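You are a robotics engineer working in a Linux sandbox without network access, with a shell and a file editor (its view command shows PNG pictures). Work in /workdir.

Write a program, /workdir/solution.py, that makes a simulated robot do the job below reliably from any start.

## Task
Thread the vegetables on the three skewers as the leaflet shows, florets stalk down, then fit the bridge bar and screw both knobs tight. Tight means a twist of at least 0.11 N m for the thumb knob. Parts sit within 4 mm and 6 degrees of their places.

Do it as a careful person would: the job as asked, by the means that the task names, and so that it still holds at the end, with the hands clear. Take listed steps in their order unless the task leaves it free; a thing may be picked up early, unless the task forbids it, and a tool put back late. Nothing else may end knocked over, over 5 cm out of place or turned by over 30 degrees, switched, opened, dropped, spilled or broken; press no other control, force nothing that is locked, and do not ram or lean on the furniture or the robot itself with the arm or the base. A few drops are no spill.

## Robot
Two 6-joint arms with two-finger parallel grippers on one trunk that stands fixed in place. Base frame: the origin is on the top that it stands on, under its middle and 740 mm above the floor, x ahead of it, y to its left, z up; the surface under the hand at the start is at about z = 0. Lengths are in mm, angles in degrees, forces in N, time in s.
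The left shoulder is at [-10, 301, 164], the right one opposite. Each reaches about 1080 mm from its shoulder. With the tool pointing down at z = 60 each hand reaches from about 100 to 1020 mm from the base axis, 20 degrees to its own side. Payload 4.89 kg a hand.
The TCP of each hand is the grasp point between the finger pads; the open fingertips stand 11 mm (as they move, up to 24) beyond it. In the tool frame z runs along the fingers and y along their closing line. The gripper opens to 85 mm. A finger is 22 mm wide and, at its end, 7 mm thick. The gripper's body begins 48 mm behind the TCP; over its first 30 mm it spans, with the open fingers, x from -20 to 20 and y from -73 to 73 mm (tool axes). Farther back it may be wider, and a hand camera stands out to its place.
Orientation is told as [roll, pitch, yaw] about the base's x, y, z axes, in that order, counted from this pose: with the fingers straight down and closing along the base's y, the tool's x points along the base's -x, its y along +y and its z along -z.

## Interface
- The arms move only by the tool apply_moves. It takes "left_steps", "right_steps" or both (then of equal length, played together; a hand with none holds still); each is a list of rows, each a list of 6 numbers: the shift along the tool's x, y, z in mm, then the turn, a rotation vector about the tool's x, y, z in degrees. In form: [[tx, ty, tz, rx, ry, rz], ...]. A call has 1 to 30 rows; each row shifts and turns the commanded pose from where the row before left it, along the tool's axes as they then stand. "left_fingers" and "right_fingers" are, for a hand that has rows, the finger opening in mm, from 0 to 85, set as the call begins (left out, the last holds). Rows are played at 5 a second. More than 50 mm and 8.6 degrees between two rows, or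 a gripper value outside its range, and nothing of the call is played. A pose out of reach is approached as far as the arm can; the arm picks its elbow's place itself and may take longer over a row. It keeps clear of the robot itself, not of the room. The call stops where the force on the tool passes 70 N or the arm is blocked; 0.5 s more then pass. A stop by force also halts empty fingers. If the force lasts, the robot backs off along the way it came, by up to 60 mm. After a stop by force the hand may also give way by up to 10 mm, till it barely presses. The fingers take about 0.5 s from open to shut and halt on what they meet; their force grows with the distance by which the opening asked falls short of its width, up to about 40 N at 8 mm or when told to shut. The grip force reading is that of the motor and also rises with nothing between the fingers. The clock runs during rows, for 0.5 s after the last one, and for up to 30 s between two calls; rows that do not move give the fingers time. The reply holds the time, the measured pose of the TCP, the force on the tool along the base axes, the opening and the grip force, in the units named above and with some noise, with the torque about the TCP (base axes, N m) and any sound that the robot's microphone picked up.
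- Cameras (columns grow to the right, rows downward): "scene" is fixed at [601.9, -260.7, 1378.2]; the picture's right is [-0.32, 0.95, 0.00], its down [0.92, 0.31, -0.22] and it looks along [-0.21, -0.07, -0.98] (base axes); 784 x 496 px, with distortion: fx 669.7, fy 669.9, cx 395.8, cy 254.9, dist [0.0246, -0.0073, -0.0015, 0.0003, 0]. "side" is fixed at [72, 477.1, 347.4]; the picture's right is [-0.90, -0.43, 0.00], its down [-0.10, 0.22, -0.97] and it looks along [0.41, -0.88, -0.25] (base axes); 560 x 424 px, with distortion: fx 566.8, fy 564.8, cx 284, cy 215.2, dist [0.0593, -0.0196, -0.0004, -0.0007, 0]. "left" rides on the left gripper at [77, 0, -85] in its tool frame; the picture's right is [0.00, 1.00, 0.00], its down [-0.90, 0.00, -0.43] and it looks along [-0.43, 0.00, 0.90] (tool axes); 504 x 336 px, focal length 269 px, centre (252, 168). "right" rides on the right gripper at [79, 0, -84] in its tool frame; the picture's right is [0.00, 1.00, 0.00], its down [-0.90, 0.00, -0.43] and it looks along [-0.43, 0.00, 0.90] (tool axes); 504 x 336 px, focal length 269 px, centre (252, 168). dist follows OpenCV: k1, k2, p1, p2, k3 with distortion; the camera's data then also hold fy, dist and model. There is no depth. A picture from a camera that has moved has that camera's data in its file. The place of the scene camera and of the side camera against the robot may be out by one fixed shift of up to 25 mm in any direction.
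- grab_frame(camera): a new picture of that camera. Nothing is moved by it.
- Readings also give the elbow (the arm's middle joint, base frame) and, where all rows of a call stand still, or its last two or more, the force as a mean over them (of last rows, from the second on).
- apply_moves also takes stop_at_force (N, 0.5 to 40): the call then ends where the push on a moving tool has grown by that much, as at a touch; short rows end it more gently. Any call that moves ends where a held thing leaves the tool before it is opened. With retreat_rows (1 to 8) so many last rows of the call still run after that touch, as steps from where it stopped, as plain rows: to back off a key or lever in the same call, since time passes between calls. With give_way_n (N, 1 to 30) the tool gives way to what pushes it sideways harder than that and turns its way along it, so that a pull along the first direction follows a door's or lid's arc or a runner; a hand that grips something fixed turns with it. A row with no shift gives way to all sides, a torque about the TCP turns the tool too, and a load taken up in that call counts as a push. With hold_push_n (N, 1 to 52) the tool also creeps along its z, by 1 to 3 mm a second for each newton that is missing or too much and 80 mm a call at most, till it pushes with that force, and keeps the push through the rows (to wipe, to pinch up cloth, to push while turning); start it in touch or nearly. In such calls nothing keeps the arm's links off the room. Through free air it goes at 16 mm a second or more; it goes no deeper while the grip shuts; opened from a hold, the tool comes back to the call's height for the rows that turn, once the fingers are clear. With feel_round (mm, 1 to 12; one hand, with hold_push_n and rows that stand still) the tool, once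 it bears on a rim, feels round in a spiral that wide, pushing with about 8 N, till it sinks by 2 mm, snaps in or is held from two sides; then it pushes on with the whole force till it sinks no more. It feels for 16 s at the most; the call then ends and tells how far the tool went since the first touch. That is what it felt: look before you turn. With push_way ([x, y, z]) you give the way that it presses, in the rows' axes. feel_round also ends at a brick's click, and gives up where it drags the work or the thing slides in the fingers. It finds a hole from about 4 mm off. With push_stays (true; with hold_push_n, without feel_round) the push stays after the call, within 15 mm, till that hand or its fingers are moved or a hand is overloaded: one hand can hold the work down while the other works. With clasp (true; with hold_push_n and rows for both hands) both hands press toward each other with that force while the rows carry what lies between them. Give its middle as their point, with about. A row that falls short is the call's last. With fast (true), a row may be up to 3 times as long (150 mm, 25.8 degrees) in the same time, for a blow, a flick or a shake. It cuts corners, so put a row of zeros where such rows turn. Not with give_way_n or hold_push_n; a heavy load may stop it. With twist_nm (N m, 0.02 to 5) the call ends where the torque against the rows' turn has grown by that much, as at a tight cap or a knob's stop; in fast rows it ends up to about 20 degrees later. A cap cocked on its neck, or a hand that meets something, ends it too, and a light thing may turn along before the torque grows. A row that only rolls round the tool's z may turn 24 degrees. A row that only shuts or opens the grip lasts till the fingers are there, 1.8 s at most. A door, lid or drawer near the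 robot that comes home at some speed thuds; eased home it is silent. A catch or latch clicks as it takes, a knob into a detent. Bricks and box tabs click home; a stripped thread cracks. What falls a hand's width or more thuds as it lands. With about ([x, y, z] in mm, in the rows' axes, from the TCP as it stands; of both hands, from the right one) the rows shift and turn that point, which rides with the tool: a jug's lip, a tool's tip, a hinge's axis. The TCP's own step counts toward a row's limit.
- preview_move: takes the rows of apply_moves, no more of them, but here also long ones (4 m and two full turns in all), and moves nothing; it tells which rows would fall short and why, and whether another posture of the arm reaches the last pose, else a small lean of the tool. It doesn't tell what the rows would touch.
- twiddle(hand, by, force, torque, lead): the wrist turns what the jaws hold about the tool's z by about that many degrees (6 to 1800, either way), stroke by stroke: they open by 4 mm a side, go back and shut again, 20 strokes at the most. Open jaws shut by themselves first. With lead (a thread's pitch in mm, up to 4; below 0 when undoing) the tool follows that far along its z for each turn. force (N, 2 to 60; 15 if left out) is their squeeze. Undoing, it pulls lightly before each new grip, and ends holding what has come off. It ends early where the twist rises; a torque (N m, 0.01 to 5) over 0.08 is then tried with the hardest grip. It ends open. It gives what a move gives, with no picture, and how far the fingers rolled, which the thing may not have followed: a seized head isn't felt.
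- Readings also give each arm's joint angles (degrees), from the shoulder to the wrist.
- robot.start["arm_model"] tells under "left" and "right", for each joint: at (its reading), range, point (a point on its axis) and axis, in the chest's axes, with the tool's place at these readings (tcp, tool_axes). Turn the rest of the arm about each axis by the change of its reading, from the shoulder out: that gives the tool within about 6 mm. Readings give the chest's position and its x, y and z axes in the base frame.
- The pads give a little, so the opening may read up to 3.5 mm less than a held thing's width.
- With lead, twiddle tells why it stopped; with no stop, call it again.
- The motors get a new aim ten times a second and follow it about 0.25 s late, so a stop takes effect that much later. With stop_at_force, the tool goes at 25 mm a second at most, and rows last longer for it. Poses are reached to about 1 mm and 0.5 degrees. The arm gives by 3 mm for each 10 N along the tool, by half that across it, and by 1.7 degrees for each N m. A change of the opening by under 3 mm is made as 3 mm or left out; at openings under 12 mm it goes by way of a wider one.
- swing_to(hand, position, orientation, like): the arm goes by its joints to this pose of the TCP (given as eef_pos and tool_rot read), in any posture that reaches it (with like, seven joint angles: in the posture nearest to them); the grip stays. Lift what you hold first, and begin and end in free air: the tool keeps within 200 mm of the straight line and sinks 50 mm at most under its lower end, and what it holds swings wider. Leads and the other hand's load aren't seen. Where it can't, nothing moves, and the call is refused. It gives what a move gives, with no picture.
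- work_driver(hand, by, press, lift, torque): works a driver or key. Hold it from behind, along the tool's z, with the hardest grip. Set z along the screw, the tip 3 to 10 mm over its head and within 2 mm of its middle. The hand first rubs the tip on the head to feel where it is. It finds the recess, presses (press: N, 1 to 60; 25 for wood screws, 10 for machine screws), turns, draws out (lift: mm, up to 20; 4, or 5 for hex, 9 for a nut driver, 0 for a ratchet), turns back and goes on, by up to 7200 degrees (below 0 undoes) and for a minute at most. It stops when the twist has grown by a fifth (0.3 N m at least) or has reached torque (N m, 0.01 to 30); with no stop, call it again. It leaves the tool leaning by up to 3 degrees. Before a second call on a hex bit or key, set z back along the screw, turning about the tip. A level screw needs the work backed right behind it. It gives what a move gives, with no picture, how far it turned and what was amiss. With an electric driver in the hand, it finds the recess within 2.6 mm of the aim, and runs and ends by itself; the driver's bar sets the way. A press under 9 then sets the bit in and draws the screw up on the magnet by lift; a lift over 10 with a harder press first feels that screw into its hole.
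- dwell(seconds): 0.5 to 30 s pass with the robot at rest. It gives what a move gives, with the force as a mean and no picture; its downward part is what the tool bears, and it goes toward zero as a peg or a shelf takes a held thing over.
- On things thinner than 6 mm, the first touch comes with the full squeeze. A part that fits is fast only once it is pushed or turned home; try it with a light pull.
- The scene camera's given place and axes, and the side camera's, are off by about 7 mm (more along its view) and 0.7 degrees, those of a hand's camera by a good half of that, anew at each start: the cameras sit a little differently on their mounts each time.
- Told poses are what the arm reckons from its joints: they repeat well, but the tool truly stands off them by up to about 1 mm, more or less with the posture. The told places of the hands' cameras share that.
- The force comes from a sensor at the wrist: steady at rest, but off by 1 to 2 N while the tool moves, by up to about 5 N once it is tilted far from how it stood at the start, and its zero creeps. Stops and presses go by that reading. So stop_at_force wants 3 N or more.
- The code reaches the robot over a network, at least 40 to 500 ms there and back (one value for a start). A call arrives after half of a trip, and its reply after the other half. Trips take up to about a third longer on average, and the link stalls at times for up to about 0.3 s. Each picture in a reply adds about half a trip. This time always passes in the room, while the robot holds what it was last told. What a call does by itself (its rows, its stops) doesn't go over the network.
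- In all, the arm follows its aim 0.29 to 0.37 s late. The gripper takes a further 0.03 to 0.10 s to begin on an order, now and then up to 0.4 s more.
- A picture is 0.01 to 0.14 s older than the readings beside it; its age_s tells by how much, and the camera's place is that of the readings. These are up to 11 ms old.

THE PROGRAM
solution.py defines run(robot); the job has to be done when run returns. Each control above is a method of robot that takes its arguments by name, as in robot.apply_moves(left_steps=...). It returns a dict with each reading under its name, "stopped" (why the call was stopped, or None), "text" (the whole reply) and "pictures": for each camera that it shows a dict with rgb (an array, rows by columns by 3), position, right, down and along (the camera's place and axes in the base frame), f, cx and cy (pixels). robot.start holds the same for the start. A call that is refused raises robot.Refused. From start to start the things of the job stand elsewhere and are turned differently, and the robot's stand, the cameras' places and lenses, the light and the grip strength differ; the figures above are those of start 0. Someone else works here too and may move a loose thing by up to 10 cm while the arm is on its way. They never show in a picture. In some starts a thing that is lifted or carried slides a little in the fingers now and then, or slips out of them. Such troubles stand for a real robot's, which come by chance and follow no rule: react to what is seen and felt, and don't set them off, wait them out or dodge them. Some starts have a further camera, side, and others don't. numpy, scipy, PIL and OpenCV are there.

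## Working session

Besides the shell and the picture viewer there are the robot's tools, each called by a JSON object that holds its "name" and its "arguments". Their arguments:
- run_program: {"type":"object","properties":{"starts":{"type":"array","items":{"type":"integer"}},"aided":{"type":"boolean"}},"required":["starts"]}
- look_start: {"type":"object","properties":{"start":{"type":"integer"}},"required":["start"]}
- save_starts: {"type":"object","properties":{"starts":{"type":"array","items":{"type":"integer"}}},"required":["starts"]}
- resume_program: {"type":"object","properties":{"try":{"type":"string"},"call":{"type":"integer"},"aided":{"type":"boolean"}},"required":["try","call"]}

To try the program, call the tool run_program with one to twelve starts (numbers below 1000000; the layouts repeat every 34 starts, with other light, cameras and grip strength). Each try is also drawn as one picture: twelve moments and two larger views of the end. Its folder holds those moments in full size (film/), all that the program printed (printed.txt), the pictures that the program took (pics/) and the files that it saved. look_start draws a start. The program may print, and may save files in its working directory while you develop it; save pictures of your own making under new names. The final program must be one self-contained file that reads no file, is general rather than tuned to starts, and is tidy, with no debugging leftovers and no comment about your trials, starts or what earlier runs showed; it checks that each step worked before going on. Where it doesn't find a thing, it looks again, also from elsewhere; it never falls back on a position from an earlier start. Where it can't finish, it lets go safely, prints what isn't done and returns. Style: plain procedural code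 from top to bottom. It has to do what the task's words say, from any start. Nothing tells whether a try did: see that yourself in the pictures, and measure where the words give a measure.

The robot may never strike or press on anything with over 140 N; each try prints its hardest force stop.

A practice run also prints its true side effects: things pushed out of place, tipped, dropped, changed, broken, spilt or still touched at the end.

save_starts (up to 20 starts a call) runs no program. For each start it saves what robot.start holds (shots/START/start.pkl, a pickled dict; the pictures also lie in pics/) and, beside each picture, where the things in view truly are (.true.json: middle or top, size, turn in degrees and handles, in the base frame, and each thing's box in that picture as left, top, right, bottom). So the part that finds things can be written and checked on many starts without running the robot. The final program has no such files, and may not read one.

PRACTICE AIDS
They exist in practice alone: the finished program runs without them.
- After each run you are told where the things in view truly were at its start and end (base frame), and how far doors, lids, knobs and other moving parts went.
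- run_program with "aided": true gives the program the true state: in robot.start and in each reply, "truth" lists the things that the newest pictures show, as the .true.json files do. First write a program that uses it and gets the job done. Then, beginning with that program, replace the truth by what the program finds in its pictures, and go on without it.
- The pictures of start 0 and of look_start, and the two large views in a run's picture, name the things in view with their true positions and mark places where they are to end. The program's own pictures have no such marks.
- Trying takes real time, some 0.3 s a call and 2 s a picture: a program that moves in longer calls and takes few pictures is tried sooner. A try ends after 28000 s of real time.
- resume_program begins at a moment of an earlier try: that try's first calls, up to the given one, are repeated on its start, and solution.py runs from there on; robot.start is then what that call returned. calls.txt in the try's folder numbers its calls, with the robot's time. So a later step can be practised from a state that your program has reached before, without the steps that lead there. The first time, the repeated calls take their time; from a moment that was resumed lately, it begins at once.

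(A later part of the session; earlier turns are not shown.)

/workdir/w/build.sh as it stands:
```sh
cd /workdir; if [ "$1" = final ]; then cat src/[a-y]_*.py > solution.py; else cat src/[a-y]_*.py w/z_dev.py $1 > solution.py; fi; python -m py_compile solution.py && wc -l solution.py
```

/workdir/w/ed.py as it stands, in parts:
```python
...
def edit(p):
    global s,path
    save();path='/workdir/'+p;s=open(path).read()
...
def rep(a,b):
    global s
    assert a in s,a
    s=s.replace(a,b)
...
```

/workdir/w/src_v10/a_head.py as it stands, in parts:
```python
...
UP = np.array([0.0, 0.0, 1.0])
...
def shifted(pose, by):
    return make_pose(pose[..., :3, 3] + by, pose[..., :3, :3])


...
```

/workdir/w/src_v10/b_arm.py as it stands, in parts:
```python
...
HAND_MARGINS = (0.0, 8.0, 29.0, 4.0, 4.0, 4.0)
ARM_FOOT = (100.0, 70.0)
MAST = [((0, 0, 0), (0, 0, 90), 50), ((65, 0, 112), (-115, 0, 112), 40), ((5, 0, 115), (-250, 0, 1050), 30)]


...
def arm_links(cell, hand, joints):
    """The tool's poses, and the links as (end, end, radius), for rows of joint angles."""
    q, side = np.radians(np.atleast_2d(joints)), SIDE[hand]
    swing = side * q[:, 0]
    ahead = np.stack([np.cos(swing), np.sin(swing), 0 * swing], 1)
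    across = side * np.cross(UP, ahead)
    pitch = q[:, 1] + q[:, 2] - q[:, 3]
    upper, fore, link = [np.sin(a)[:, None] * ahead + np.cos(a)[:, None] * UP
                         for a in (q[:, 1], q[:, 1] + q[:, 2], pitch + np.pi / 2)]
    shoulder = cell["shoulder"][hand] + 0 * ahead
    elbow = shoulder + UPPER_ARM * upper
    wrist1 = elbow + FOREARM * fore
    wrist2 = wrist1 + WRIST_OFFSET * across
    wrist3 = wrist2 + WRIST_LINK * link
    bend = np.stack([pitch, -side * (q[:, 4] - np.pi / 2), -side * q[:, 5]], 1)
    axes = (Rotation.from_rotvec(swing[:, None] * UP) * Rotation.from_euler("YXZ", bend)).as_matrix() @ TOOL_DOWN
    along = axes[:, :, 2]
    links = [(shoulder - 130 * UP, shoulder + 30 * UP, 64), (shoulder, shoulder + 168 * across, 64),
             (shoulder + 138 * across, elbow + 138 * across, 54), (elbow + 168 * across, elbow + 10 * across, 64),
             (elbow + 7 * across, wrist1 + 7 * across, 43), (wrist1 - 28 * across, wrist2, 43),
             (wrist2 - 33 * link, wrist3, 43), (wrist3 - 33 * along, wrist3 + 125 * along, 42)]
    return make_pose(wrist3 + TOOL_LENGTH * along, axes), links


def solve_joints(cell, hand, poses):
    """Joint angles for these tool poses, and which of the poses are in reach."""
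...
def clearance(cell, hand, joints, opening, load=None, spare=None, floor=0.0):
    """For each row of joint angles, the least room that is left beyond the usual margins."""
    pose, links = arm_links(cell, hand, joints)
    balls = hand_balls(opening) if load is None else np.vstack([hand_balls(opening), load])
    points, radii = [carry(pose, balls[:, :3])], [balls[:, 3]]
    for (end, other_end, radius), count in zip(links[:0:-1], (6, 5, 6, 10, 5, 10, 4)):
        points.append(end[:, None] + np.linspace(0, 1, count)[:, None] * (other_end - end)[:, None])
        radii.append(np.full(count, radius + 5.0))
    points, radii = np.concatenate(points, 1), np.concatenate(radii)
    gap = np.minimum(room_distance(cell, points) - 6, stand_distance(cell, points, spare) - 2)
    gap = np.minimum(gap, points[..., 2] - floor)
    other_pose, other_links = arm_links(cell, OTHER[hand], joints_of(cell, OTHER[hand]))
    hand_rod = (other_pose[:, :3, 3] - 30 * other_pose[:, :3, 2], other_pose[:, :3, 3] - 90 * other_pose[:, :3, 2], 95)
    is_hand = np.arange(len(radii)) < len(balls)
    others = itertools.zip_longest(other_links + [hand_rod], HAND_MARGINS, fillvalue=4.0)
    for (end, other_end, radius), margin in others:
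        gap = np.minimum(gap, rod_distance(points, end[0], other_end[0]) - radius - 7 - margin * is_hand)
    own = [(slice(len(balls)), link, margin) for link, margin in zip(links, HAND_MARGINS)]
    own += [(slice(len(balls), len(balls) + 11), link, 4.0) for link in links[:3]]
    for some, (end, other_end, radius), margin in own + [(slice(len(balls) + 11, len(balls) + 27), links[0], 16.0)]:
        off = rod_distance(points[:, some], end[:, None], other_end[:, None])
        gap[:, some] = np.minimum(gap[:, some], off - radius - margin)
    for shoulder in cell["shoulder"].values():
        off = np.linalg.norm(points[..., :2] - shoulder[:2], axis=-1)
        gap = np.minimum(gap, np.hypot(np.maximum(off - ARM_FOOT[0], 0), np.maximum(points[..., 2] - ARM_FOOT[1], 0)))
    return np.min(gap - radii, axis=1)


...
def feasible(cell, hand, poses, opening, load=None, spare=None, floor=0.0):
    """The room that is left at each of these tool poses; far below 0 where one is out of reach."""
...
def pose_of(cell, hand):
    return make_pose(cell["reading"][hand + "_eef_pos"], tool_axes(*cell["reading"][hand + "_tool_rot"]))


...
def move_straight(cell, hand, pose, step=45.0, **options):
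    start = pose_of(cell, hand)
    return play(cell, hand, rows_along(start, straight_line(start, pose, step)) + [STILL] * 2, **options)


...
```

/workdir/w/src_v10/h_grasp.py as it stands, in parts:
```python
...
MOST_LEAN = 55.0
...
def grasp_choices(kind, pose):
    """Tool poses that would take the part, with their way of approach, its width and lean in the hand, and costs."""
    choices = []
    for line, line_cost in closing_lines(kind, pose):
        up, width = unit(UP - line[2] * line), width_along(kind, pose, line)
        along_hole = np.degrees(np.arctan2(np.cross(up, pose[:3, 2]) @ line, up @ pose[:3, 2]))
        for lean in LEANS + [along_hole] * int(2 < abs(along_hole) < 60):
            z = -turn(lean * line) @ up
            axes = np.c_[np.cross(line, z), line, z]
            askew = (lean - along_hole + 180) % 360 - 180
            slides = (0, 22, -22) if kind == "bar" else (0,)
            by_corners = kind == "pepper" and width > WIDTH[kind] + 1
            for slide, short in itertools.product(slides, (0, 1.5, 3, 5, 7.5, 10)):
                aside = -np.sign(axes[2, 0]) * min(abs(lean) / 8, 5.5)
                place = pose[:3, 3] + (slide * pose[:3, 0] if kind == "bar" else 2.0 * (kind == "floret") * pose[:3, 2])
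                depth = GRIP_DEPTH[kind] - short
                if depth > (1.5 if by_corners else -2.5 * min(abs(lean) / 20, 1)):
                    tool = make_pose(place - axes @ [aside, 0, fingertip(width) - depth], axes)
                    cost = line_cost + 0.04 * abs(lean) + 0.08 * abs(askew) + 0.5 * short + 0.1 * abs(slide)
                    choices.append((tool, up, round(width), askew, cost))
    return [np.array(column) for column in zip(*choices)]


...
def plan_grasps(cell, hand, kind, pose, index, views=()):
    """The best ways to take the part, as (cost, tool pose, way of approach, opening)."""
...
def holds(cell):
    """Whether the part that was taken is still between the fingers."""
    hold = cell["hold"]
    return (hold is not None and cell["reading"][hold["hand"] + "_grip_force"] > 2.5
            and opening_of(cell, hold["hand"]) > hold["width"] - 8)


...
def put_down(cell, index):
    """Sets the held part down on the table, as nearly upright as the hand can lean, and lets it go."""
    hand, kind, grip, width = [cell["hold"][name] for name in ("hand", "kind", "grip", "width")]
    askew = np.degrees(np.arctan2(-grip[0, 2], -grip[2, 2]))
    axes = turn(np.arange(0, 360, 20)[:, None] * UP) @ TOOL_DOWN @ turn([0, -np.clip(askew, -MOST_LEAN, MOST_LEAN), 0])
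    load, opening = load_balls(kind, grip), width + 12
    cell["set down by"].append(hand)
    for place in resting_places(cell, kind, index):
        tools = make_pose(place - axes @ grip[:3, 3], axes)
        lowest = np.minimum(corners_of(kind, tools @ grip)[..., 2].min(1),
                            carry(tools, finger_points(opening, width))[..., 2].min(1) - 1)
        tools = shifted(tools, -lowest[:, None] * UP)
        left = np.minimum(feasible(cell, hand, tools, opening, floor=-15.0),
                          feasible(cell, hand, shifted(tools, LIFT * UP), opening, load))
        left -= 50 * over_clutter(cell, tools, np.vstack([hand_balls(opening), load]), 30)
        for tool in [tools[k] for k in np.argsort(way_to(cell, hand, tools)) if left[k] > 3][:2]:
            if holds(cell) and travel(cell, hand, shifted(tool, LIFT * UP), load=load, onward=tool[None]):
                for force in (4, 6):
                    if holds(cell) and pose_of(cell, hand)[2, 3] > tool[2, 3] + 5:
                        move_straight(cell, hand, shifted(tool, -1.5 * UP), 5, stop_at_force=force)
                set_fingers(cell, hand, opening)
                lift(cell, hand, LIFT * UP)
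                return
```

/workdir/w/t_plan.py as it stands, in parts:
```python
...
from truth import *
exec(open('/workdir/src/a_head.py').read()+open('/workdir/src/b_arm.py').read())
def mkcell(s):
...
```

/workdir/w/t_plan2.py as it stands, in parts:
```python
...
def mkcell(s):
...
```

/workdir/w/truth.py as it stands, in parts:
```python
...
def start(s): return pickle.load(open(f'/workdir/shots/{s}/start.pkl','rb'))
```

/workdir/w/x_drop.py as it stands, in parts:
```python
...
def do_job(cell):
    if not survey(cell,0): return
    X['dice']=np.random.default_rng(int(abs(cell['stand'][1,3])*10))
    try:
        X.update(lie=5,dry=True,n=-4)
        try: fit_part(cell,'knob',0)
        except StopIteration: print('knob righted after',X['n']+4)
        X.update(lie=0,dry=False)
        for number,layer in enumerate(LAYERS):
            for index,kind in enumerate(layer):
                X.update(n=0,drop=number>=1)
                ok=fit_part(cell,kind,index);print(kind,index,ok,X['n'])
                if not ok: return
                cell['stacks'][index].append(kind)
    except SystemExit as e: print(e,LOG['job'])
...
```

```bash
cd /workdir/w && cat > e1.py <<'EOF'
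from ed import *
edit('src/b_arm.py')
rep('''ARM_FOOT = (100.0, 70.0)
''','''ARM_FOOT = (100.0, 70.0)
ARM_FLOOR = 42.0
''')
rep('''(elbow + 7 * across, wrist1 + 7 * across, 43), (wrist1 - 28 * across, wrist2, 43),''',
    '''(elbow + 7 * across, wrist1 + 7 * across + 32 * fore, 43), (wrist1 - 28 * across, wrist2, 43),''')
rep('''    gap = np.minimum(gap, points[..., 2] - floor)
''','''    is_hand, is_arm = np.arange(len(radii)) < len(balls), np.arange(len(radii)) >= len(balls) + 6
    gap = np.minimum(gap, points[..., 2] - np.where(is_arm, max(floor, ARM_FLOOR), floor))
''')
rep('''    is_hand = np.arange(len(radii)) < len(balls)
    others =''','''    others =''')
edit('src/h_grasp.py')
rep('''                    cost = line_cost + 0.04 * abs(lean) + 0.08 * abs(askew) + 0.5 * short + 0.1 * abs(slide)
                    choices.append((tool, up, round(width), askew, cost))
''','''                    cost = line_cost + 0.04 * abs(lean) + 0.08 * abs(askew) + 0.5 * short + 0.1 * abs(slide)
                    stays_upside_down = abs(askew) > 85 + MOST_LEAN
                    choices.append((tool, up, round(width), askew, cost + 12 * stays_upside_down))
''')
rep('''                for force in (4, 6):
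                    if holds(cell) and pose_of(cell, hand)[2, 3] > tool[2, 3] + 5:
                        move_straight(cell, hand, shifted(tool, -1.5 * UP), 5, stop_at_force=force)
''','''                for force in (4, 6):
                    stopped = move_straight(cell, hand, shifted(tool, -1.5 * UP), 5, stop_at_force=force) or ""
                    if "blocked" in stopped or not holds(cell) or pose_of(cell, hand)[2, 3] < tool[2, 3] + 5:
                        break
''')
EOF
python3 e1.py; grep -h "STOP" ../runs/049*/log.txt | grep -i block | cut -c1-260 | head -5;  (time python3 t_plan2.py $(seq 0 16) > /tmp/p_new_a.txt & python3 t_plan2.py $(seq 17 33) > /tmp/p_new_b.txt; wait); diff <(cat /tmp/p_old_a.txt /tmp/p_old_b.txt | sed 's/ [0-9.]*s / /') <(cat /tmp/p_new_a.txt /tmp/p_new_b.txt | sed 's/ [0-9.]*s / /') | cut -c1-330
```

```text
 120   94    STOP ['put_down'] [ 228.9 -334.5   33.8] w 26.5 29.9N F [2.2, -0.4, 1.2] stopped in row 17 (left hand): the arm was blocked (forearm on something outside); the commanded pose is now the measured one
 122   97    STOP ['put_down'] [ 229.8 -335.1   34.4] w 26.5 29.0N F [1.6, -0.3, 1.2] stopped in row 5 (left hand): the arm was blocked (forearm on something outside); the commanded pose is now the measured one
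 198  160    STOP ['put_down'] [ 215.2 -110.3   33.5] w 26.6 22.3N F [-0.3, -0.8, 1.3] stopped in row 16 (left hand): the arm was blocked (forearm on something outside); the commanded pose is now the measured one
 199  162    STOP ['put_down'] [ 215.1 -110.4   33.8] w 26.6 22.3N F [-0.3, -0.8, 1.6] stopped in row 3 (left hand): the arm was blocked (forearm on something outside); the commanded pose is now the measured one
 245  204    STOP ['put_down'] [ 215.1 -111.1   36.3] w 26.3 18.0N F [-0.2, -0.2, 1.9] stopped in row 16 (left hand): the arm was blocked (forearm on something outside); the commanded pose is now the measured one
3,4c3,4
< 2 [ 359 -118] [('floret', [532, -428], 0, 2.4, 4.5), ('pepper', [464, -480], 0, 5.1, 11.0)]
< 3 [ 345 -155] [('courgette', [103, 1], 0, 8.7, 8.7), ('floret', [249, -436], 56, 6.9, 21.5), ('floret', [400, -482], 0, 2.4, 5.0)]
---
> 2 [ 359 -118] [('floret', [532, -428], 0, 2.4, 4.5), ('pepper', [464, -480], 0, 5.1, 15.0)]
> 3 [ 345 -155] [('courgette', [103, 1], 0, 8.7, 8.7), ('floret', [249, -436], 56, 6.9, 21.8), ('floret', [400, -482], 0, 2.4, 5.0)]
7c7
< 6 [ 382 -125] [('pepper', [462, -491], 0, 5.1, 9.1), ('floret', [466, -279], 56, 4.2, 4.2), ('floret', [261, -470], 56, 3.3, 2.8), ('knob', [360, -481], 0, 11.2, 13.8)]
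---
> 6 [ 382 -125] [('pepper', [462, -491], 0, 5.1, 9.5), ('floret', [466, -279], 56, 4.2, 4.2), ('floret', [261, -470], 56, 3.3, 5.3), ('knob', [360, -481], 0, 11.2, 13.8)]
11c11
< 10 [ 385 -553] [('courgette', [124, -262], 0, 3.9, 3.9), ('floret', [186, -495], 0, 3.6, 2.8), ('corn', [257, -451], 0, 3.9, 2.1), ('pepper', [655, -773], 0, None, None), ('pepper', [291, -882], 0, None, 2.1), ('knob', [202, -608], 0, 16.2, 5.9)]
---
> 10 [ 385 -553] [('courgette', [124, -262], 0, 3.9, 3.9), ('floret', [186, -495], 0, 3.6, 2.9), ('corn', [257, -451], 0, 3.9, 2.2), ('pepper', [655, -773], 0, None, None), ('pepper', [291, -882], 0, None, 2.1), ('knob', [202, -608], 0, None, 6.2)]
14c14
< 13 [ 368 -540] [('pepper', [147, -608], 0, None, 2.7), ('courgette', [223, -358], 0, 2.4, 2.4), ('knob', [231, -488], 0, 11.2, 11.2)]
---
> 13 [ 368 -540] [('pepper', [147, -608], 0, None, 2.8), ('courgette', [223, -358], 0, 2.4, 2.4), ('knob', [231, -488], 0, 11.2, 11.2)]
16c16
< 15 [ 331 -119] [('pepper', [161, -344], 0, 2.7, 5.9), ('floret', [605, -474], 0, 11.9, 7.6)]
---
> 15 [ 331 -119] [('pepper', [161, -344], 0, 2.7, 5.9), ('floret', [605, -474], 0, 11.9, None)]
23c23
< 22 [ 374 -152] [('pepper', [373, -478], 0, 3.9, 7.5), ('floret', [546, -387], 0, None, None), ('corn', [153, 14], 0, 2.4, 2.5), ('bar', [452, -110], 0, 3.6, 3.6)]
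---
> 22 [ 374 -152] [('pepper', [373, -478], 0, 3.9, 7.5), ('floret', [546, -387], 0, 13.9, None), ('corn', [153, 14], 0, 2.4, 2.5), ('bar', [452, -110], 0, 3.6, 3.6)]
28c28
< 27 [ 373 -154] [('pepper', [535, -411], 0, 5.9, 9.0), ('floret', [278, -497], 0, 2.4, 6.6)]
---
> 27 [ 373 -154] [('pepper', [535, -411], 0, 5.9, 9.0), ('floret', [278, -497], 0, 2.4, 6.9)]
real	5m45.934s
user	5m5.222s
sys	0m37.719s
```

```bash
cd /workdir/w && cat > e1.py <<'EOF'
from ed import *
edit('src/b_arm.py')
rep('(6, 5, 6, 10, 5, 10, 4)','(6, 5, 6, 11, 5, 10, 4)')
rep('len(balls) + 27','len(balls) + 28')
EOF
python3 e1.py; cat > /tmp/t22.py <<'EOF'
import sys;sys.path.insert(0,'/workdir/w')
from t_plan2 import *
import t_plan2
cell,T=mkcell(22)
p=[p for p in cell['parts'] if p['kind']=='floret' and p['pose'][0,3]>530][0]
pl=plan_grasps(cell,'left','floret',p['pose'],0)
np.set_printoptions(precision=1,suppress=True)
for c,tool,up,op in pl[:4]:
    q,_=solve_joints(cell,'left',tool)
    print(c,tool[:3,3],tool[:3,2].round(2).tolist(),op,q,[feasible(cell,'left',shifted(tool,h*up),op,floor=-15.) for h in (0,35,70)])
EOF
python3 /tmp/t22.py
```

```text
(no output)
```

```bash
cd /workdir && sed -e 's/^        X.update(lie=0,dry=False)$/        return/' -e 's/X.update(lie=5,dry=True,n=-4)/X.update(lie=5,dry=True,n=-6)/' -e "s/X\['n'\]+4/X['n']+6/" w/x_drop.py > w/x_flip.py && sh w/build.sh w/x_flip.py
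```

```text
1943 solution.py
```

{"name": "run_program", "arguments": {"starts": [0,47,4,22,52], "aided": true}}

```text
start 0: the program ran to its end; ended at 371 s after 222 calls; force stops 0; side effects: none; picture: runs/052_start0/film.png
truly, at the start (base frame, mm): roasting stand middle [353.0, -418.0, 62.0], turned -101.0 degrees; corn cob round middle [191.0, -154.0, 11.0], turned -45.0 degrees; pepper square middle [163.0, -565.0, 6.0], turned -178.0 degrees; courgette round middle [185.0, -373.0, 10.0], turned 91.0 degrees; cored floret middle [197.0, -740.0, 16.0], turned -20.0 degrees; courgette round middle [186.0, -502.0, 10.0], turned 117.0 degrees; cored floret middle [423.0, -723.0, 24.0], turned -89.0 degrees; corn cob round middle [559.0, -155.0, 11.0], turned 48.0 degrees; pepper square middle [154.0, -639.0, 6.0], turned -85.0 degrees; pepper square middle [331.0, -638.0, 14.0], turned 167.0 degrees; courgette round middle [424.0, -185.0, 18.0], turned 10.0 degrees; cored floret middle [487.0, -698.0, 24.0], turned 1.0 degrees; corn cob round middle [423.0, -38.0, 11.0], turned 71.0 degrees; bridge bar middle [480.0, -443.0, 5.0], turned -94.0 degrees; thumb knob middle [160.0, -322.0, 9.0], turned 91.0 degrees; thumb knob middle [248.0, -325.0, 9.0], turned -152.0 degrees
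truly, at the end (base frame, mm): roasting stand middle [353.0, -418.0, 62.0], turned -101.0 degrees; corn cob round middle [191.0, -154.0, 11.0], turned -45.0 degrees; pepper square middle [163.0, -565.0, 6.0], turned -178.0 degrees; courgette round middle [185.0, -373.0, 10.0], turned 91.0 degrees; cored floret middle [197.0, -740.0, 16.0], turned -20.0 degrees; courgette round middle [186.0, -502.0, 10.0], turned 117.0 degrees; cored floret middle [423.0, -723.0, 24.0], turned -89.0 degrees; corn cob round middle [559.0, -155.0, 11.0], turned 48.0 degrees; pepper square middle [154.0, -639.0, 6.0], turned -85.0 degrees; pepper square middle [331.0, -638.0, 14.0], turned 167.0 degrees; courgette round middle [428.0, -190.0, 18.0], turned 9.0 degrees; cored floret middle [487.0, -698.0, 24.0], turned 1.0 degrees; corn cob round middle [423.0, -38.0, 11.0], turned 71.0 degrees; bridge bar middle [480.0, -443.0, 5.0], turned -94.0 degrees; thumb knob middle [482.0, -89.0, 9.0], turned -20.0 degrees; thumb knob middle [337.0, -91.0, 9.0], turned 75.0 degrees
knob righted after 6
Not done: corn in layer 1 of the left skewer, courgette in layer 1 of the middle skewer, pepper in layer 1 of the right skewer, pepper in layer 2 of the left skewer, floret in layer 2 of the middle skewer, courgette in layer 2 of the right skewer, courgette in layer 3 of the left skewer, corn in layer 3 of the middle skewer, floret in layer 3 of the right skewer, floret in layer 4 of the left skewer, pepper in layer 4 of the middle skewer, corn in layer 4 of the right skewer, bridge bar, left knob, right knob
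real 296 s cpu 25 s

start 47: the program ran to its end; ended at 417 s after 233 calls; force stops 1, the hardest at 70 N; side effects: none; picture: runs/052_start47/film.png
truly, at the start (base frame, mm): roasting stand middle [368.0, -540.0, 62.0], turned -90.0 degrees; corn cob round middle [184.0, -210.0, 17.0], turned 146.0 degrees; pepper square middle [147.0, -608.0, 6.0], turned 156.0 degrees; courgette round middle [223.0, -358.0, 18.0], turned -135.0 degrees; cored floret middle [389.0, -762.0, 24.0], turned -84.0 degrees; courgette round middle [218.0, -290.0, 18.0], turned -122.0 degrees; cored floret middle [100.0, -779.0, 16.0], turned -80.0 degrees; corn cob round middle [527.0, -260.0, 11.0], turned 2.0 degrees; pepper square middle [269.0, -567.0, 6.0], turned 19.0 degrees; pepper square middle [222.0, -662.0, 6.0], turned 12.0 degrees; courgette round middle [469.0, -413.0, 10.0], turned -66.0 degrees; cored floret middle [489.0, -810.0, 24.0], turned 147.0 degrees; corn cob round middle [327.0, -379.0, 16.0], turned -176.0 degrees; bridge bar middle [468.0, -565.0, 5.0], turned -87.0 degrees; thumb knob middle [231.0, -488.0, 9.0], turned -54.0 degrees; thumb knob middle [210.0, -789.0, 9.0], turned 179.0 degrees
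truly, at the end (base frame, mm): roasting stand middle [368.0, -540.0, 62.0], turned -90.0 degrees; corn cob round middle [186.0, -211.0, 17.0], turned 145.0 degrees; pepper square middle [147.0, -608.0, 6.0], turned 156.0 degrees; courgette round middle [214.0, -362.0, 18.0], turned -139.0 degrees; cored floret middle [389.0, -762.0, 24.0], turned -84.0 degrees; courgette round middle [212.0, -294.0, 18.0], turned -127.0 degrees; cored floret middle [100.0, -779.0, 16.0], turned -80.0 degrees; corn cob round middle [527.0, -260.0, 11.0], turned 2.0 degrees; pepper square middle [269.0, -567.0, 6.0], turned 19.0 degrees; pepper square middle [222.0, -662.0, 6.0], turned 12.0 degrees; courgette round middle [469.0, -413.0, 10.0], turned -66.0 degrees; cored floret middle [489.0, -810.0, 24.0], turned 147.0 degrees; corn cob round middle [321.0, -391.0, 17.0], turned -176.0 degrees; bridge bar middle [468.0, -565.0, 5.0], turned -87.0 degrees; thumb knob middle [491.0, -186.0, 9.0], turned 59.0 degrees; thumb knob middle [298.0, -174.0, 13.0], turned -172.0 degrees
knob righted after 6
Not done: corn in layer 1 of the left skewer, courgette in layer 1 of the middle skewer, pepper in layer 1 of the right skewer, pepper in layer 2 of the left skewer, floret in layer 2 of the middle skewer, courgette in layer 2 of the right skewer, courgette in layer 3 of the left skewer, corn in layer 3 of the middle skewer, floret in layer 3 of the right skewer, floret in layer 4 of the left skewer, pepper in layer 4 of the middle skewer, corn in layer 4 of the right skewer, bridge bar, left knob, right knob
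real 349 s cpu 45 s

start 4: the program ran to its end; ended at 333 s after 177 calls; force stops 0; side effects: none; picture: runs/052_start4/film.png
truly, at the start (base frame, mm): roasting stand middle [368.0, -140.0, 62.0], turned -90.0 degrees; corn cob round middle [434.0, 24.0, 19.0], turned 119.0 degrees; pepper square middle [549.0, -393.0, 6.0], turned 94.0 degrees; courgette round middle [140.0, 124.0, 10.0], turned -8.0 degrees; cored floret middle [177.0, -323.0, 16.0], turned -4.0 degrees; courgette round middle [109.0, 62.0, 10.0], turned 80.0 degrees; cored floret middle [255.0, -182.0, 16.0], turned -80.0 degrees; corn cob round middle [211.0, -52.0, 11.0], turned -155.0 degrees; pepper square middle [259.0, -405.0, 14.0], turned -145.0 degrees; pepper square middle [191.0, -436.0, 6.0], turned -174.0 degrees; courgette round middle [355.0, 3.0, 16.0], turned 68.0 degrees; cored floret middle [371.0, -409.0, 24.0], turned -78.0 degrees; corn cob round middle [414.0, 118.0, 19.0], turned 103.0 degrees; bridge bar middle [455.0, -125.0, 5.0], turned -91.0 degrees; thumb knob middle [194.0, -223.0, 9.0], turned -157.0 degrees; thumb knob middle [146.0, -32.0, 9.0], turned 31.0 degrees
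truly, at the end (base frame, mm): roasting stand middle [368.0, -140.0, 62.0], turned -90.0 degrees; corn cob round middle [434.0, 24.0, 19.0], turned 119.0 degrees; pepper square middle [549.0, -393.0, 6.0], turned 94.0 degrees; courgette round middle [140.0, 124.0, 10.0], turned -8.0 degrees; cored floret middle [177.0, -323.0, 16.0], turned -4.0 degrees; courgette round middle [109.0, 62.0, 10.0], turned 80.0 degrees; cored floret middle [255.0, -182.0, 16.0], turned -80.0 degrees; corn cob round middle [211.0, -52.0, 11.0], turned -155.0 degrees; pepper square middle [259.0, -405.0, 14.0], turned -145.0 degrees; pepper square middle [191.0, -436.0, 6.0], turned -174.0 degrees; courgette round middle [355.0, 3.0, 16.0], turned 68.0 degrees; cored floret middle [371.0, -409.0, 24.0], turned -78.0 degrees; corn cob round middle [414.0, 118.0, 19.0], turned 103.0 degrees; bridge bar middle [455.0, -125.0, 5.0], turned -91.0 degrees; thumb knob middle [241.0, -117.0, 13.0], turned -1.0 degrees; thumb knob middle [218.0, 12.0, 9.0], turned 22.0 degrees
knob righted after 4
Not done: corn in layer 1 of the left skewer, courgette in layer 1 of the middle skewer, pepper in layer 1 of the right skewer, pepper in layer 2 of the left skewer, floret in layer 2 of the middle skewer, courgette in layer 2 of the right skewer, courgette in layer 3 of the left skewer, corn in layer 3 of the middle skewer, floret in layer 3 of the right skewer, floret in layer 4 of the left skewer, pepper in layer 4 of the middle skewer, corn in layer 4 of the right skewer, bridge bar, left knob, right knob
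real 257 s cpu 20 s

start 22: the program ran to its end; ended at 255 s after 158 calls; force stops 0; side effects: none; picture: runs/052_start22/film.png
truly, at the start (base frame, mm): roasting stand middle [374.0, -152.0, 62.0], turned -90.0 degrees; corn cob round middle [274.0, -7.0, 11.0], turned 49.0 degrees; pepper square middle [190.0, -150.0, 6.0], turned -66.0 degrees; courgette round middle [339.0, 82.0, 18.0], turned 5.0 degrees; cored floret middle [202.0, -289.0, 16.0], turned -61.0 degrees; courgette round middle [475.0, -235.0, 10.0], turned -106.0 degrees; cored floret middle [388.0, -374.0, 24.0], turned 122.0 degrees; corn cob round middle [406.0, 187.0, 19.0], turned 84.0 degrees; pepper square middle [373.0, -478.0, 6.0], turned 87.0 degrees; pepper square middle [197.0, -357.0, 6.0], turned 132.0 degrees; courgette round middle [284.0, -110.0, 10.0], turned 99.0 degrees; cored floret middle [546.0, -387.0, 16.0], turned 62.0 degrees; corn cob round middle [153.0, 14.0, 11.0], turned 9.0 degrees; bridge bar middle [452.0, -110.0, 5.0], turned -91.0 degrees; thumb knob middle [153.0, -225.0, 9.0], turned -162.0 degrees; thumb knob middle [254.0, -165.0, 9.0], turned -96.0 degrees
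truly, at the end (base frame, mm): roasting stand middle [374.0, -152.0, 62.0], turned -90.0 degrees; corn cob round middle [274.0, -7.0, 11.0], turned 49.0 degrees; pepper square middle [190.0, -150.0, 6.0], turned -66.0 degrees; courgette round middle [342.0, 90.0, 18.0], turned 5.0 degrees; cored floret middle [202.0, -289.0, 16.0], turned -61.0 degrees; courgette round middle [475.0, -235.0, 10.0], turned -106.0 degrees; cored floret middle [388.0, -374.0, 24.0], turned 122.0 degrees; corn cob round middle [408.0, 196.0, 19.0], turned 84.0 degrees; pepper square middle [373.0, -478.0, 6.0], turned 87.0 degrees; pepper square middle [197.0, -357.0, 6.0], turned 132.0 degrees; courgette round middle [284.0, -110.0, 10.0], turned 99.0 degrees; cored floret middle [546.0, -387.0, 16.0], turned 62.0 degrees; corn cob round middle [153.0, 14.0, 11.0], turned 9.0 degrees; bridge bar middle [452.0, -110.0, 5.0], turned -91.0 degrees; thumb knob middle [153.0, -225.0, 9.0], turned -162.0 degrees; thumb knob middle [227.0, -63.0, 9.0], turned -166.0 degrees
knob righted after 4
Not done: corn in layer 1 of the left skewer, courgette in layer 1 of the middle skewer, pepper in layer 1 of the right skewer, pepper in layer 2 of the left skewer, floret in layer 2 of the middle skewer, courgette in layer 2 of the right skewer, courgette in layer 3 of the left skewer, corn in layer 3 of the middle skewer, floret in layer 3 of the right skewer, floret in layer 4 of the left skewer, pepper in layer 4 of the middle skewer, corn in layer 4 of the right skewer, bridge bar, left knob, right knob
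real 207 s cpu 19 s

start 52: the program ran to its end; ended at 448 s after 244 calls; force stops 0; side effects: none; picture: runs/052_start52/film.png
truly, at the start (base frame, mm): roasting stand middle [368.0, -240.0, 62.0], turned -90.0 degrees; corn cob round middle [587.0, 80.0, 11.0], turned -25.0 degrees; pepper square middle [177.0, -521.0, 6.0], turned -33.0 degrees; courgette round middle [243.0, -62.0, 15.0], turned -65.0 degrees; cored floret middle [264.0, -401.0, 24.0], turned -78.0 degrees; courgette round middle [470.0, -164.0, 10.0], turned -155.0 degrees; cored floret middle [502.0, -553.0, 16.0], turned 58.0 degrees; corn cob round middle [306.0, -8.0, 19.0], turned -93.0 degrees; pepper square middle [370.0, -582.0, 6.0], turned -137.0 degrees; pepper square middle [194.0, -418.0, 6.0], turned -66.0 degrees; courgette round middle [200.0, 27.0, 10.0], turned 102.0 degrees; cored floret middle [281.0, -518.0, 24.0], turned -146.0 degrees; corn cob round middle [394.0, 116.0, 11.0], turned -166.0 degrees; bridge bar middle [210.0, -218.0, 5.0], turned -81.0 degrees; thumb knob middle [489.0, -342.0, 9.0], turned 152.0 degrees; thumb knob middle [265.0, -158.0, 9.0], turned 102.0 degrees
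truly, at the end (base frame, mm): roasting stand middle [368.0, -240.0, 62.0], turned -90.0 degrees; corn cob round middle [587.0, 80.0, 11.0], turned -25.0 degrees; pepper square middle [177.0, -521.0, 6.0], turned -33.0 degrees; courgette round middle [243.0, -62.0, 15.0], turned -65.0 degrees; cored floret middle [264.0, -401.0, 24.0], turned -78.0 degrees; courgette round middle [470.0, -164.0, 10.0], turned -155.0 degrees; cored floret middle [502.0, -553.0, 16.0], turned 58.0 degrees; corn cob round middle [306.0, -8.0, 19.0], turned -93.0 degrees; pepper square middle [370.0, -582.0, 6.0], turned -137.0 degrees; pepper square middle [194.0, -418.0, 6.0], turned -66.0 degrees; courgette round middle [200.0, 27.0, 10.0], turned 102.0 degrees; cored floret middle [281.0, -518.0, 24.0], turned -146.0 degrees; corn cob round middle [394.0, 116.0, 11.0], turned -166.0 degrees; bridge bar middle [210.0, -218.0, 5.0], turned -81.0 degrees; thumb knob middle [241.0, 123.0, 13.0], turned 72.0 degrees; thumb knob middle [321.0, 114.0, 9.0], turned 152.0 degrees
knob righted after 6
Not done: corn in layer 1 of the left skewer, courgette in layer 1 of the middle skewer, pepper in layer 1 of the right skewer, pepper in layer 2 of the left skewer, floret in layer 2 of the middle skewer, courgette in layer 2 of the right skewer, courgette in layer 3 of the left skewer, corn in layer 3 of the middle skewer, floret in layer 3 of the right skewer, floret in layer 4 of the left skewer, pepper in layer 4 of the middle skewer, corn in layer 4 of the right skewer, bridge bar, left knob, right knob
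real 348 s cpu 33 s
```

```bash
cd /workdir && for s in 0 47 22; do echo "#### $s"; grep -E "FAILED|NOT THERE|STOP|refused|EXTRA|False|put_down|drag|try_knob|TRUE|take|hardest" runs/052_start$s/log.txt | cut -c1-170; done; grep -h "hardest" runs/052*/printed.txt runs/052*/calls.txt | head
```

```text
#### 0
  92   68     shows_hole False facing 0.90 v21
  92   68    TRUE knob ([248.0, -325.0, 9.0], 0) found tilt 0
 108   82   take left ok [ 5.3  0.  21.4] askew -136.1 w 26.6 39.6N F [0.1, 0.8, 0.8]
 123   96   put_down [349.1 -87.   91.6]
 140  109     shows_hole False facing 0.90 v27
 140  109    TRUE knob ([160.0, -322.0, 9.0], 0) found tilt 0
 152  118    STOP ['take'] [ 170.9 -311.9   30.4] w 42.2 0.1N F [0.0, 1.4, 1.4] stopped in row 4 (left hand): the force on the tool changed by as much as was asked; the c
 156  121   take left FAILED [ 161.2 -322.3    8.6] tilt 178.4 yaw -1.8 w 42.2 0.1N F [0.7, 1.0, 1.5]
 186  141     shows_hole False facing 0.91 v32
 186  141    TRUE knob ([160.0, -322.0, 9.0], 0) found tilt 0
 203  155   take right ok [-5.5 -0.  21.1] askew 125.4 w 26.3 35.3N F [1.0, 0.4, -1.5]
 213  168    STOP ['put_down'] [267.9 -96.6  31.9] w 26.3 34.9N F [-0.1, -0.4, -0.6] stopped in row 15 (right hand): the force on the tool changed by as much as was asked
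 214  170    STOP ['put_down'] [267.8 -96.5  32.1] w 26.3 34.4N F [0.6, 0.1, -1.0] stopped in row 2 (right hand): the force on the tool changed by as much as was asked; t
 218  173   put_down [267.5 -97.5 101.9]
 226  178    measure_stand [0.69]FAILED v37
 235  187     shows_hole False facing 0.53 v39
 235  187    TRUE knob ([324.0, -92.0, 13.0], 86) found tilt 83
 251  198   take right ok [-5.1  0.  18.3] askew 53.7 w 26.6 35.0N F [-0.1, -0.4, -0.1]
 261  208    STOP ['put_down'] [ 332.1 -103.9   29. ] w 26.6 34.2N F [-0.3, -1.2, -0.3] stopped in row 16 (right hand): the force on the tool changed by as much as was as
 264  212   put_down [ 332.1 -104.1   98.9]
 286  229     shows_hole False facing 0.55 v46
 286  229    TRUE knob ([242.0, -84.0, 13.0], 86) found tilt 86
 297  237    STOP ['take'] [255.3 -87.6  30.1] w 42.2 0.1N F [0.4, 0.1, -0.9] stopped in row 4 (right hand): the force on the tool changed by as much as was asked; the co
 302  242   take right ok [ 7.2  0.  20.3] askew -31.6 w 26.6 31.8N F [0.5, -0.2, -1.7]
 313  253    STOP ['put_down'] [ 495.3 -100.6   27.2] w 26.6 31.3N F [0.1, -0.3, -0.1] stopped in row 17 (right hand): the force on the tool changed by as much as was ask
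 317  255   put_down [ 495.2 -100.6   97. ]
 325  261    measure_stand [0.2]FAILED v50
 334  269     shows_hole False facing 0.92 v51
 334  269    TRUE knob ([484.0, -91.0, 9.0], 0) found tilt 0
 349  280   take right ok [ 0.3  0.  18.8] askew 0.1 w 26.3 35.4N F [0.1, -0.1, -0.8]
 354  286    STOP ['put_down'] [481.9 -90.1  27. ] w 26.3 35.4N F [0.3, -0.2, 0.4] stopped in row 17 (right hand): the force on the tool changed by as much as was asked; 
 358  288   put_down [481.8 -90.   96.9]
 365  294    measure_stand [0.1]FAILED v56
#### 47
  82   60     shows_hole False facing 0.92 v20
  82   60    TRUE knob ([231.0, -488.0, 9.0], 0) found tilt 0
 100   74   take right ok [-5.1 -0.  21.6] askew 138.5 w 26.3 22.6N F [0.8, -0.4, -0.8]
 110   85    STOP ['put_down'] [ 502.3 -167.5   23. ] w 26.3 21.9N F [-2.3, 0.5, 0.7] stopped in row 17 (right hand): the force on the tool changed by as much as was aske
 110   85    EXTRA ['put_down'] [('the right wrist leant on something, up to 11 N', '')]
 114   88   put_down [ 502.  -167.6   93.3]
 136  104     shows_hole False facing 0.91 v26
 136  104    TRUE knob ([210.0, -789.0, 9.0], 0) found tilt 0
 153  117   take right ok [-5.2  0.  21.8] askew 139.7 w 26.3 22.6N F [0.9, -0.9, -0.3]
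 166  132    STOP ['put_down'] [ 584.6 -213.4   23.4] w 26.3 22.0N F [-2.0, -1.2, 1.6] stopped in row 18 (right hand): the force on the tool changed by as much as was ask
 170  134   put_down [ 584.6 -213.4   93.6]
 178  141    measure_stand [0.0]FAILED v31
 187  148     shows_hole False facing 0.48 v33
 187  148    TRUE knob ([595.0, -234.0, 13.0], 86) found tilt 85
 203  161   take right ok [-0.9  0.  19.1] askew 82.0 w 26.6 22.7N F [0.7, -0.1, -0.2]
 211  169    STOP ['put_down'] [ 587.9 -217.    24. ] w 26.6 22.2N F [-2.0, -0.9, 1.1] stopped in row 17 (right hand): the force on the tool changed by as much as was ask
 214  172   put_down [ 587.9 -216.6   94.3]
 222  178    measure_stand [0.35]FAILED v37
 232  185    TRUE knob ([589.0, -225.0, 9.0], 180) found tilt 180
 249  198   take right ok [-5.4 -0.  22.2] askew 137.5 w 24.8 18.0N F [-1.4, -0.3, -0.2]
 273  240    STOP ['put_down'] [ 309.3 -190.4   28. ] w 24.8 18.3N F [1.3, 0.0, 0.0] stopped in row 17 (right hand): the force on the tool passed its limit at 70 N (the r
 273  240    EXTRA ['put_down'] [('stops so far', '1, the hardest at 70 N')]
 275  244    EXTRA ['put_down'] [('stops so far', '1, the hardest at 70 N')]
 277  246    EXTRA ['put_down'] [('stops so far', '1, the hardest at 70 N')]
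 277  246   put_down [ 309.  -190.8   97.4]
 280  248    EXTRA ['look_round'] [('stops so far', '1, the hardest at 70 N')]
 285  251    EXTRA ['look_round'] [('stops so far', '1, the hardest at 70 N')]
 290  256    EXTRA ['examine'] [('stops so far', '1, the hardest at 70 N')]
 295  259    EXTRA ['examine'] [('stops so far', '1, the hardest at 70 N')]
 295  260     shows_hole False facing 0.55 v45
 295  260    TRUE knob ([492.0, -188.0, 13.0], 86) found tilt 81
 304  267   EXTRA ['fit_part'] [('stops so far', '1, the hardest at 70 N')]
 311  271    EXTRA ['learn_camera'] [('stops so far', '1, the hardest at 70 N')]
 314  274    EXTRA ['examine'] [('stops so far', '1, the hardest at 70 N')]
 318  276    EXTRA ['examine'] [('stops so far', '1, the hardest at 70 N')]
 322  279     EXTRA ['way_up'] [('stops so far', '1, the hardest at 70 N')]
 322  279     shows_hole False facing -0.69 v49
 322  279    TRUE knob ([492.0, -188.0, 13.0], 86) found tilt 87
 325  282    EXTRA ['take'] [('stops so far', '1, the hardest at 70 N')]
 328  283    EXTRA ['take'] [('stops so far', '1, the hardest at 70 N')]
 332  286    EXTRA ['take'] [('stops so far', '1, the hardest at 70 N')]
 334  287    EXTRA ['take'] [('stops so far', '1, the hardest at 70 N')]
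 336  289    EXTRA ['take'] [('stops so far', '1, the hardest at 70 N')]
 338  291    EXTRA ['take'] [('stops so far', '1, the hardest at 70 N')]
 338  291   take left ok [ 5.2 -0.  18.2] askew -31.8 w 26.3 21.8N F [2.7, -0.4, 0.6]
 345  297    EXTRA ['put_down'] [('stops so far', '1, the hardest at 70 N')]
 349  301    EXTRA ['put_down'] [('stops so far', '1, the hardest at 70 N')]
 351  302    EXTRA ['put_down'] [('stops so far', '1, the hardest at 70 N')]
 353  303    EXTRA ['put_down'] [('stops so far', '1, the hardest at 70 N')]
 353  303   put_down [ 501.4 -177.4   96.1]
 356  305    EXTRA ['look_round'] [('stops so far', '1, the hardest at 70 N')]
 361  308    EXTRA ['look_round'] [('stops so far', '1, the hardest at 70 N')]
 361  309    measure_stand [0.57]FAILED v53
 368  314   EXTRA ['fit_part'] [('stops so far', '1, the hardest at 70 N')]
 373  317    EXTRA ['examine'] [('stops so far', '1, the hardest at 70 N')]
 378  320    EXTRA ['examine'] [('stops so far', '1, the hardest at 70 N')]
 378  321     shows_hole False facing 0.91 v55
 378  321    TRUE knob ([492.0, -185.0, 9.0], 0) found tilt 0
 381  323    EXTRA ['take'] [('stops so far', '1, the hardest at 70 N')]
 383  324    EXTRA ['take'] [('stops so far', '1, the hardest at 70 N')]
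 387  326    EXTRA ['take'] [('stops so far', '1, the hardest at 70 N')]
 389  327    EXTRA ['take'] [('stops so far', '1, the hardest at 70 N')]
 391  329    EXTRA ['take'] [('stops so far', '1, the hardest at 70 N')]
 393  332    EXTRA ['take'] [('stops so far', '1, the hardest at 70 N')]
 393  332   take right ok [-0.3 -0.  18.9] askew 0.0 w 26.3 22.4N F [-0.1, -0.4, -0.9]
 395  334    EXTRA ['put_down'] [('stops so far', '1, the hardest at 70 N')]
 399  338    STOP ['put_down'] [ 490.9 -185.7   27.4] w 26.3 22.9N F [0.1, -0.1, 0.6] stopped in row 17 (right hand): the force on the tool changed by as much as was aske
 399  338    EXTRA ['put_down'] [('stops so far', '1, the hardest at 70 N')]
 401  340    EXTRA ['put_down'] [('stops so far', '1, the hardest at 70 N')]
 403  341    EXTRA ['put_down'] [('stops so far', '1, the hardest at 70 N')]
 403  341   put_down [ 490.8 -185.8   97.4]
 406  342    EXTRA ['look_round'] [('stops so far', '1, the hardest at 70 N')]
 411  345    EXTRA ['look_round'] [('stops so far', '1, the hardest at 70 N')]
 416  349  EXTRA [] [('stops so far', '1, the hardest at 70 N')]
#### 22
  62   48     shows_hole False facing 0.90 v17
  62   48    TRUE knob ([254.0, -165.0, 9.0], 0) found tilt 0
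  79   62   take left ok [-5.9  0.  21.8] askew 138.4 w 26.4 33.0N F [-0.8, -0.3, -2.4]
  89   74    STOP ['put_down'] [237.7 -45.4  30.8] w 26.4 31.8N F [-0.9, -2.0, 0.1] stopped in row 16 (left hand): the force on the tool changed by as much as was asked; 
  91   77    STOP ['put_down'] [237.3 -45.8  29.8] w 26.4 32.0N F [-0.4, -0.5, -1.6] stopped in row 3 (left hand): the force on the tool changed by as much as was asked; 
  94   81   put_down [237.2 -45.3  99.6]
 111   94    TRUE knob ([238.0, -37.0, 9.0], 180) found tilt 180
 129  107   take left ok [ 5.2 -0.  21.8] askew -127.3 w 26.8 31.9N F [1.9, 0.0, -0.1]
 143  119   put_down [243.6 -49.3  92.9]
 172  142     shows_hole False facing -0.59 v31
 172  142    TRUE knob ([226.0, -70.0, 13.0], 86) found tilt 87
 189  154   take left ok [ 4.8  0.  17.9] askew -31.8 w 26.4 32.7N F [1.2, 0.1, -0.3]
 199  164    STOP ['put_down'] [224.7 -76.   26.3] w 26.4 32.0N F [1.0, 1.0, 0.8] stopped in row 17 (left hand): the force on the tool changed by as much as was asked; th
 203  166   put_down [224.6 -76.1  95.9]
 217  179     shows_hole False facing 0.90 v36
 217  179    TRUE knob ([227.0, -64.0, 9.0], 0) found tilt 0
 232  190   take left ok [-0.3 -0.  18.5] askew -0.1 w 26.4 32.4N F [-0.3, 0.1, -0.4]
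 238  196    STOP ['put_down'] [227.2 -63.5  26.9] w 26.4 32.3N F [-0.3, 0.3, 0.7] stopped in row 17 (left hand): the force on the tool changed by as much as was asked; t
 241  198   put_down [227.2 -63.4  97.2]
```

```bash
cd /workdir && grep -n "70 N" runs/052_start47/calls.txt | head -3 | cut -c1-700; sed -n 128,150p runs/052_start47/calls.txt | cut -c1-260; ls runs/052_start47 runs/052_start47/film; grep -E "leant|hardest press" runs/052*/log.txt | cut -c1-200
```

```text
128 206.9 s apply_moves
129 211.0 s apply_moves
130 212.6 s apply_moves
131 214.6 s apply_moves
132 214.9 s preview_move
133 217.7 s apply_moves
134 217.9 s grab_frame
135 218.2 s preview_move
136 222.8 s apply_moves
137 223.0 s grab_frame
138 225.1 s preview_move
139 226.9 s apply_moves
140 227.1 s grab_frame
141 227.4 s preview_move
142 232.1 s apply_moves
143 232.2 s grab_frame
144 235.4 s apply_moves
145 235.7 s preview_move
146 238.8 s apply_moves
147 239.0 s grab_frame
148 242.9 s apply_moves
149 244.6 s apply_moves
150 246.7 s apply_moves
runs/052_start47:
calls.txt
film
film.png
log.txt
pics
printed.txt
solution.py
views.pkl

runs/052_start47/film:
00_0s.png
01_27s.png
02_48s.png
03_75s.png
04_96s.png
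05_119s.png
06_147s.png
07_191s.png
08_225s.png
09_296s.png
10_349s.png
11_417s.png
runs/052_start47/log.txt: 110   85    EXTRA ['put_down'] [('the right wrist leant on something, up to 11 N', '')]
```

View /workdir/runs/052_start47/film.png

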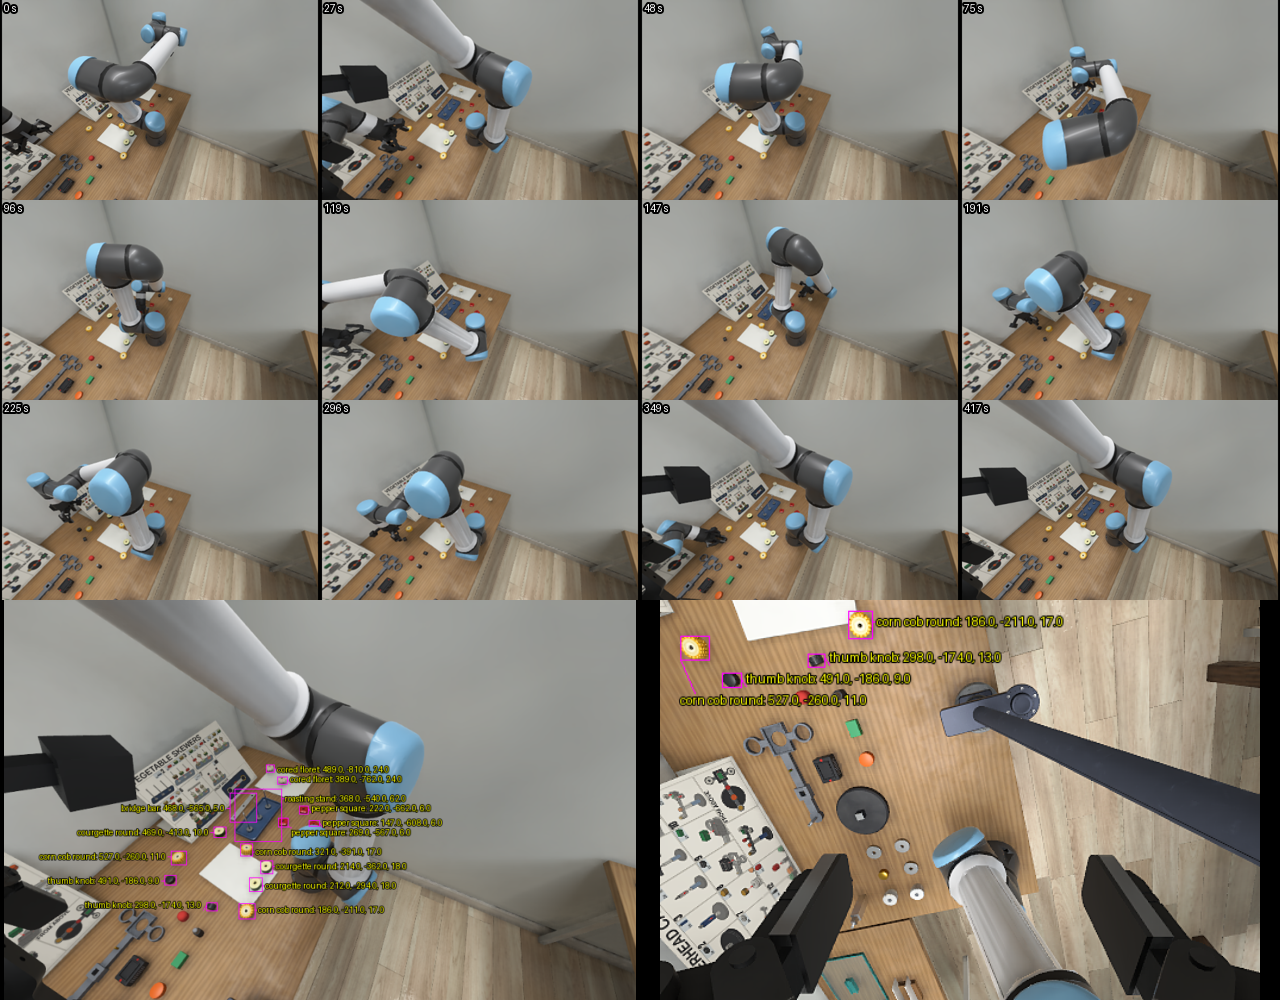

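```bash
cd /workdir && sed -n 150,175p runs/052_start47/calls.txt | cut -c1-200; cat > solution.py <<'EOF'
def run(robot):
    print(robot.start["text"])
    for c in ("scene","right","left"):
        robot.grab_frame(camera=c)
EOF
```

```text
150 246.7 s apply_moves
151 246.9 s grab_frame
152 249.0 s apply_moves
153 265.2 s preview_move
154 269.7 s apply_moves
155 273.6 s apply_moves
156 275.3 s apply_moves
157 277.3 s apply_moves
158 277.6 s preview_move
159 280.4 s apply_moves
160 280.6 s grab_frame
161 280.9 s preview_move
162 285.5 s apply_moves
163 285.7 s grab_frame
164 287.9 s preview_move
165 290.4 s apply_moves
166 290.5 s grab_frame
167 290.9 s preview_move
168 295.5 s apply_moves
169 295.7 s grab_frame
170 298.1 s preview_move
171 304.7 s apply_moves
172 304.9 s preview_move
173 311.2 s apply_moves
174 311.4 s grab_frame
175 312.1 s preview_move
```

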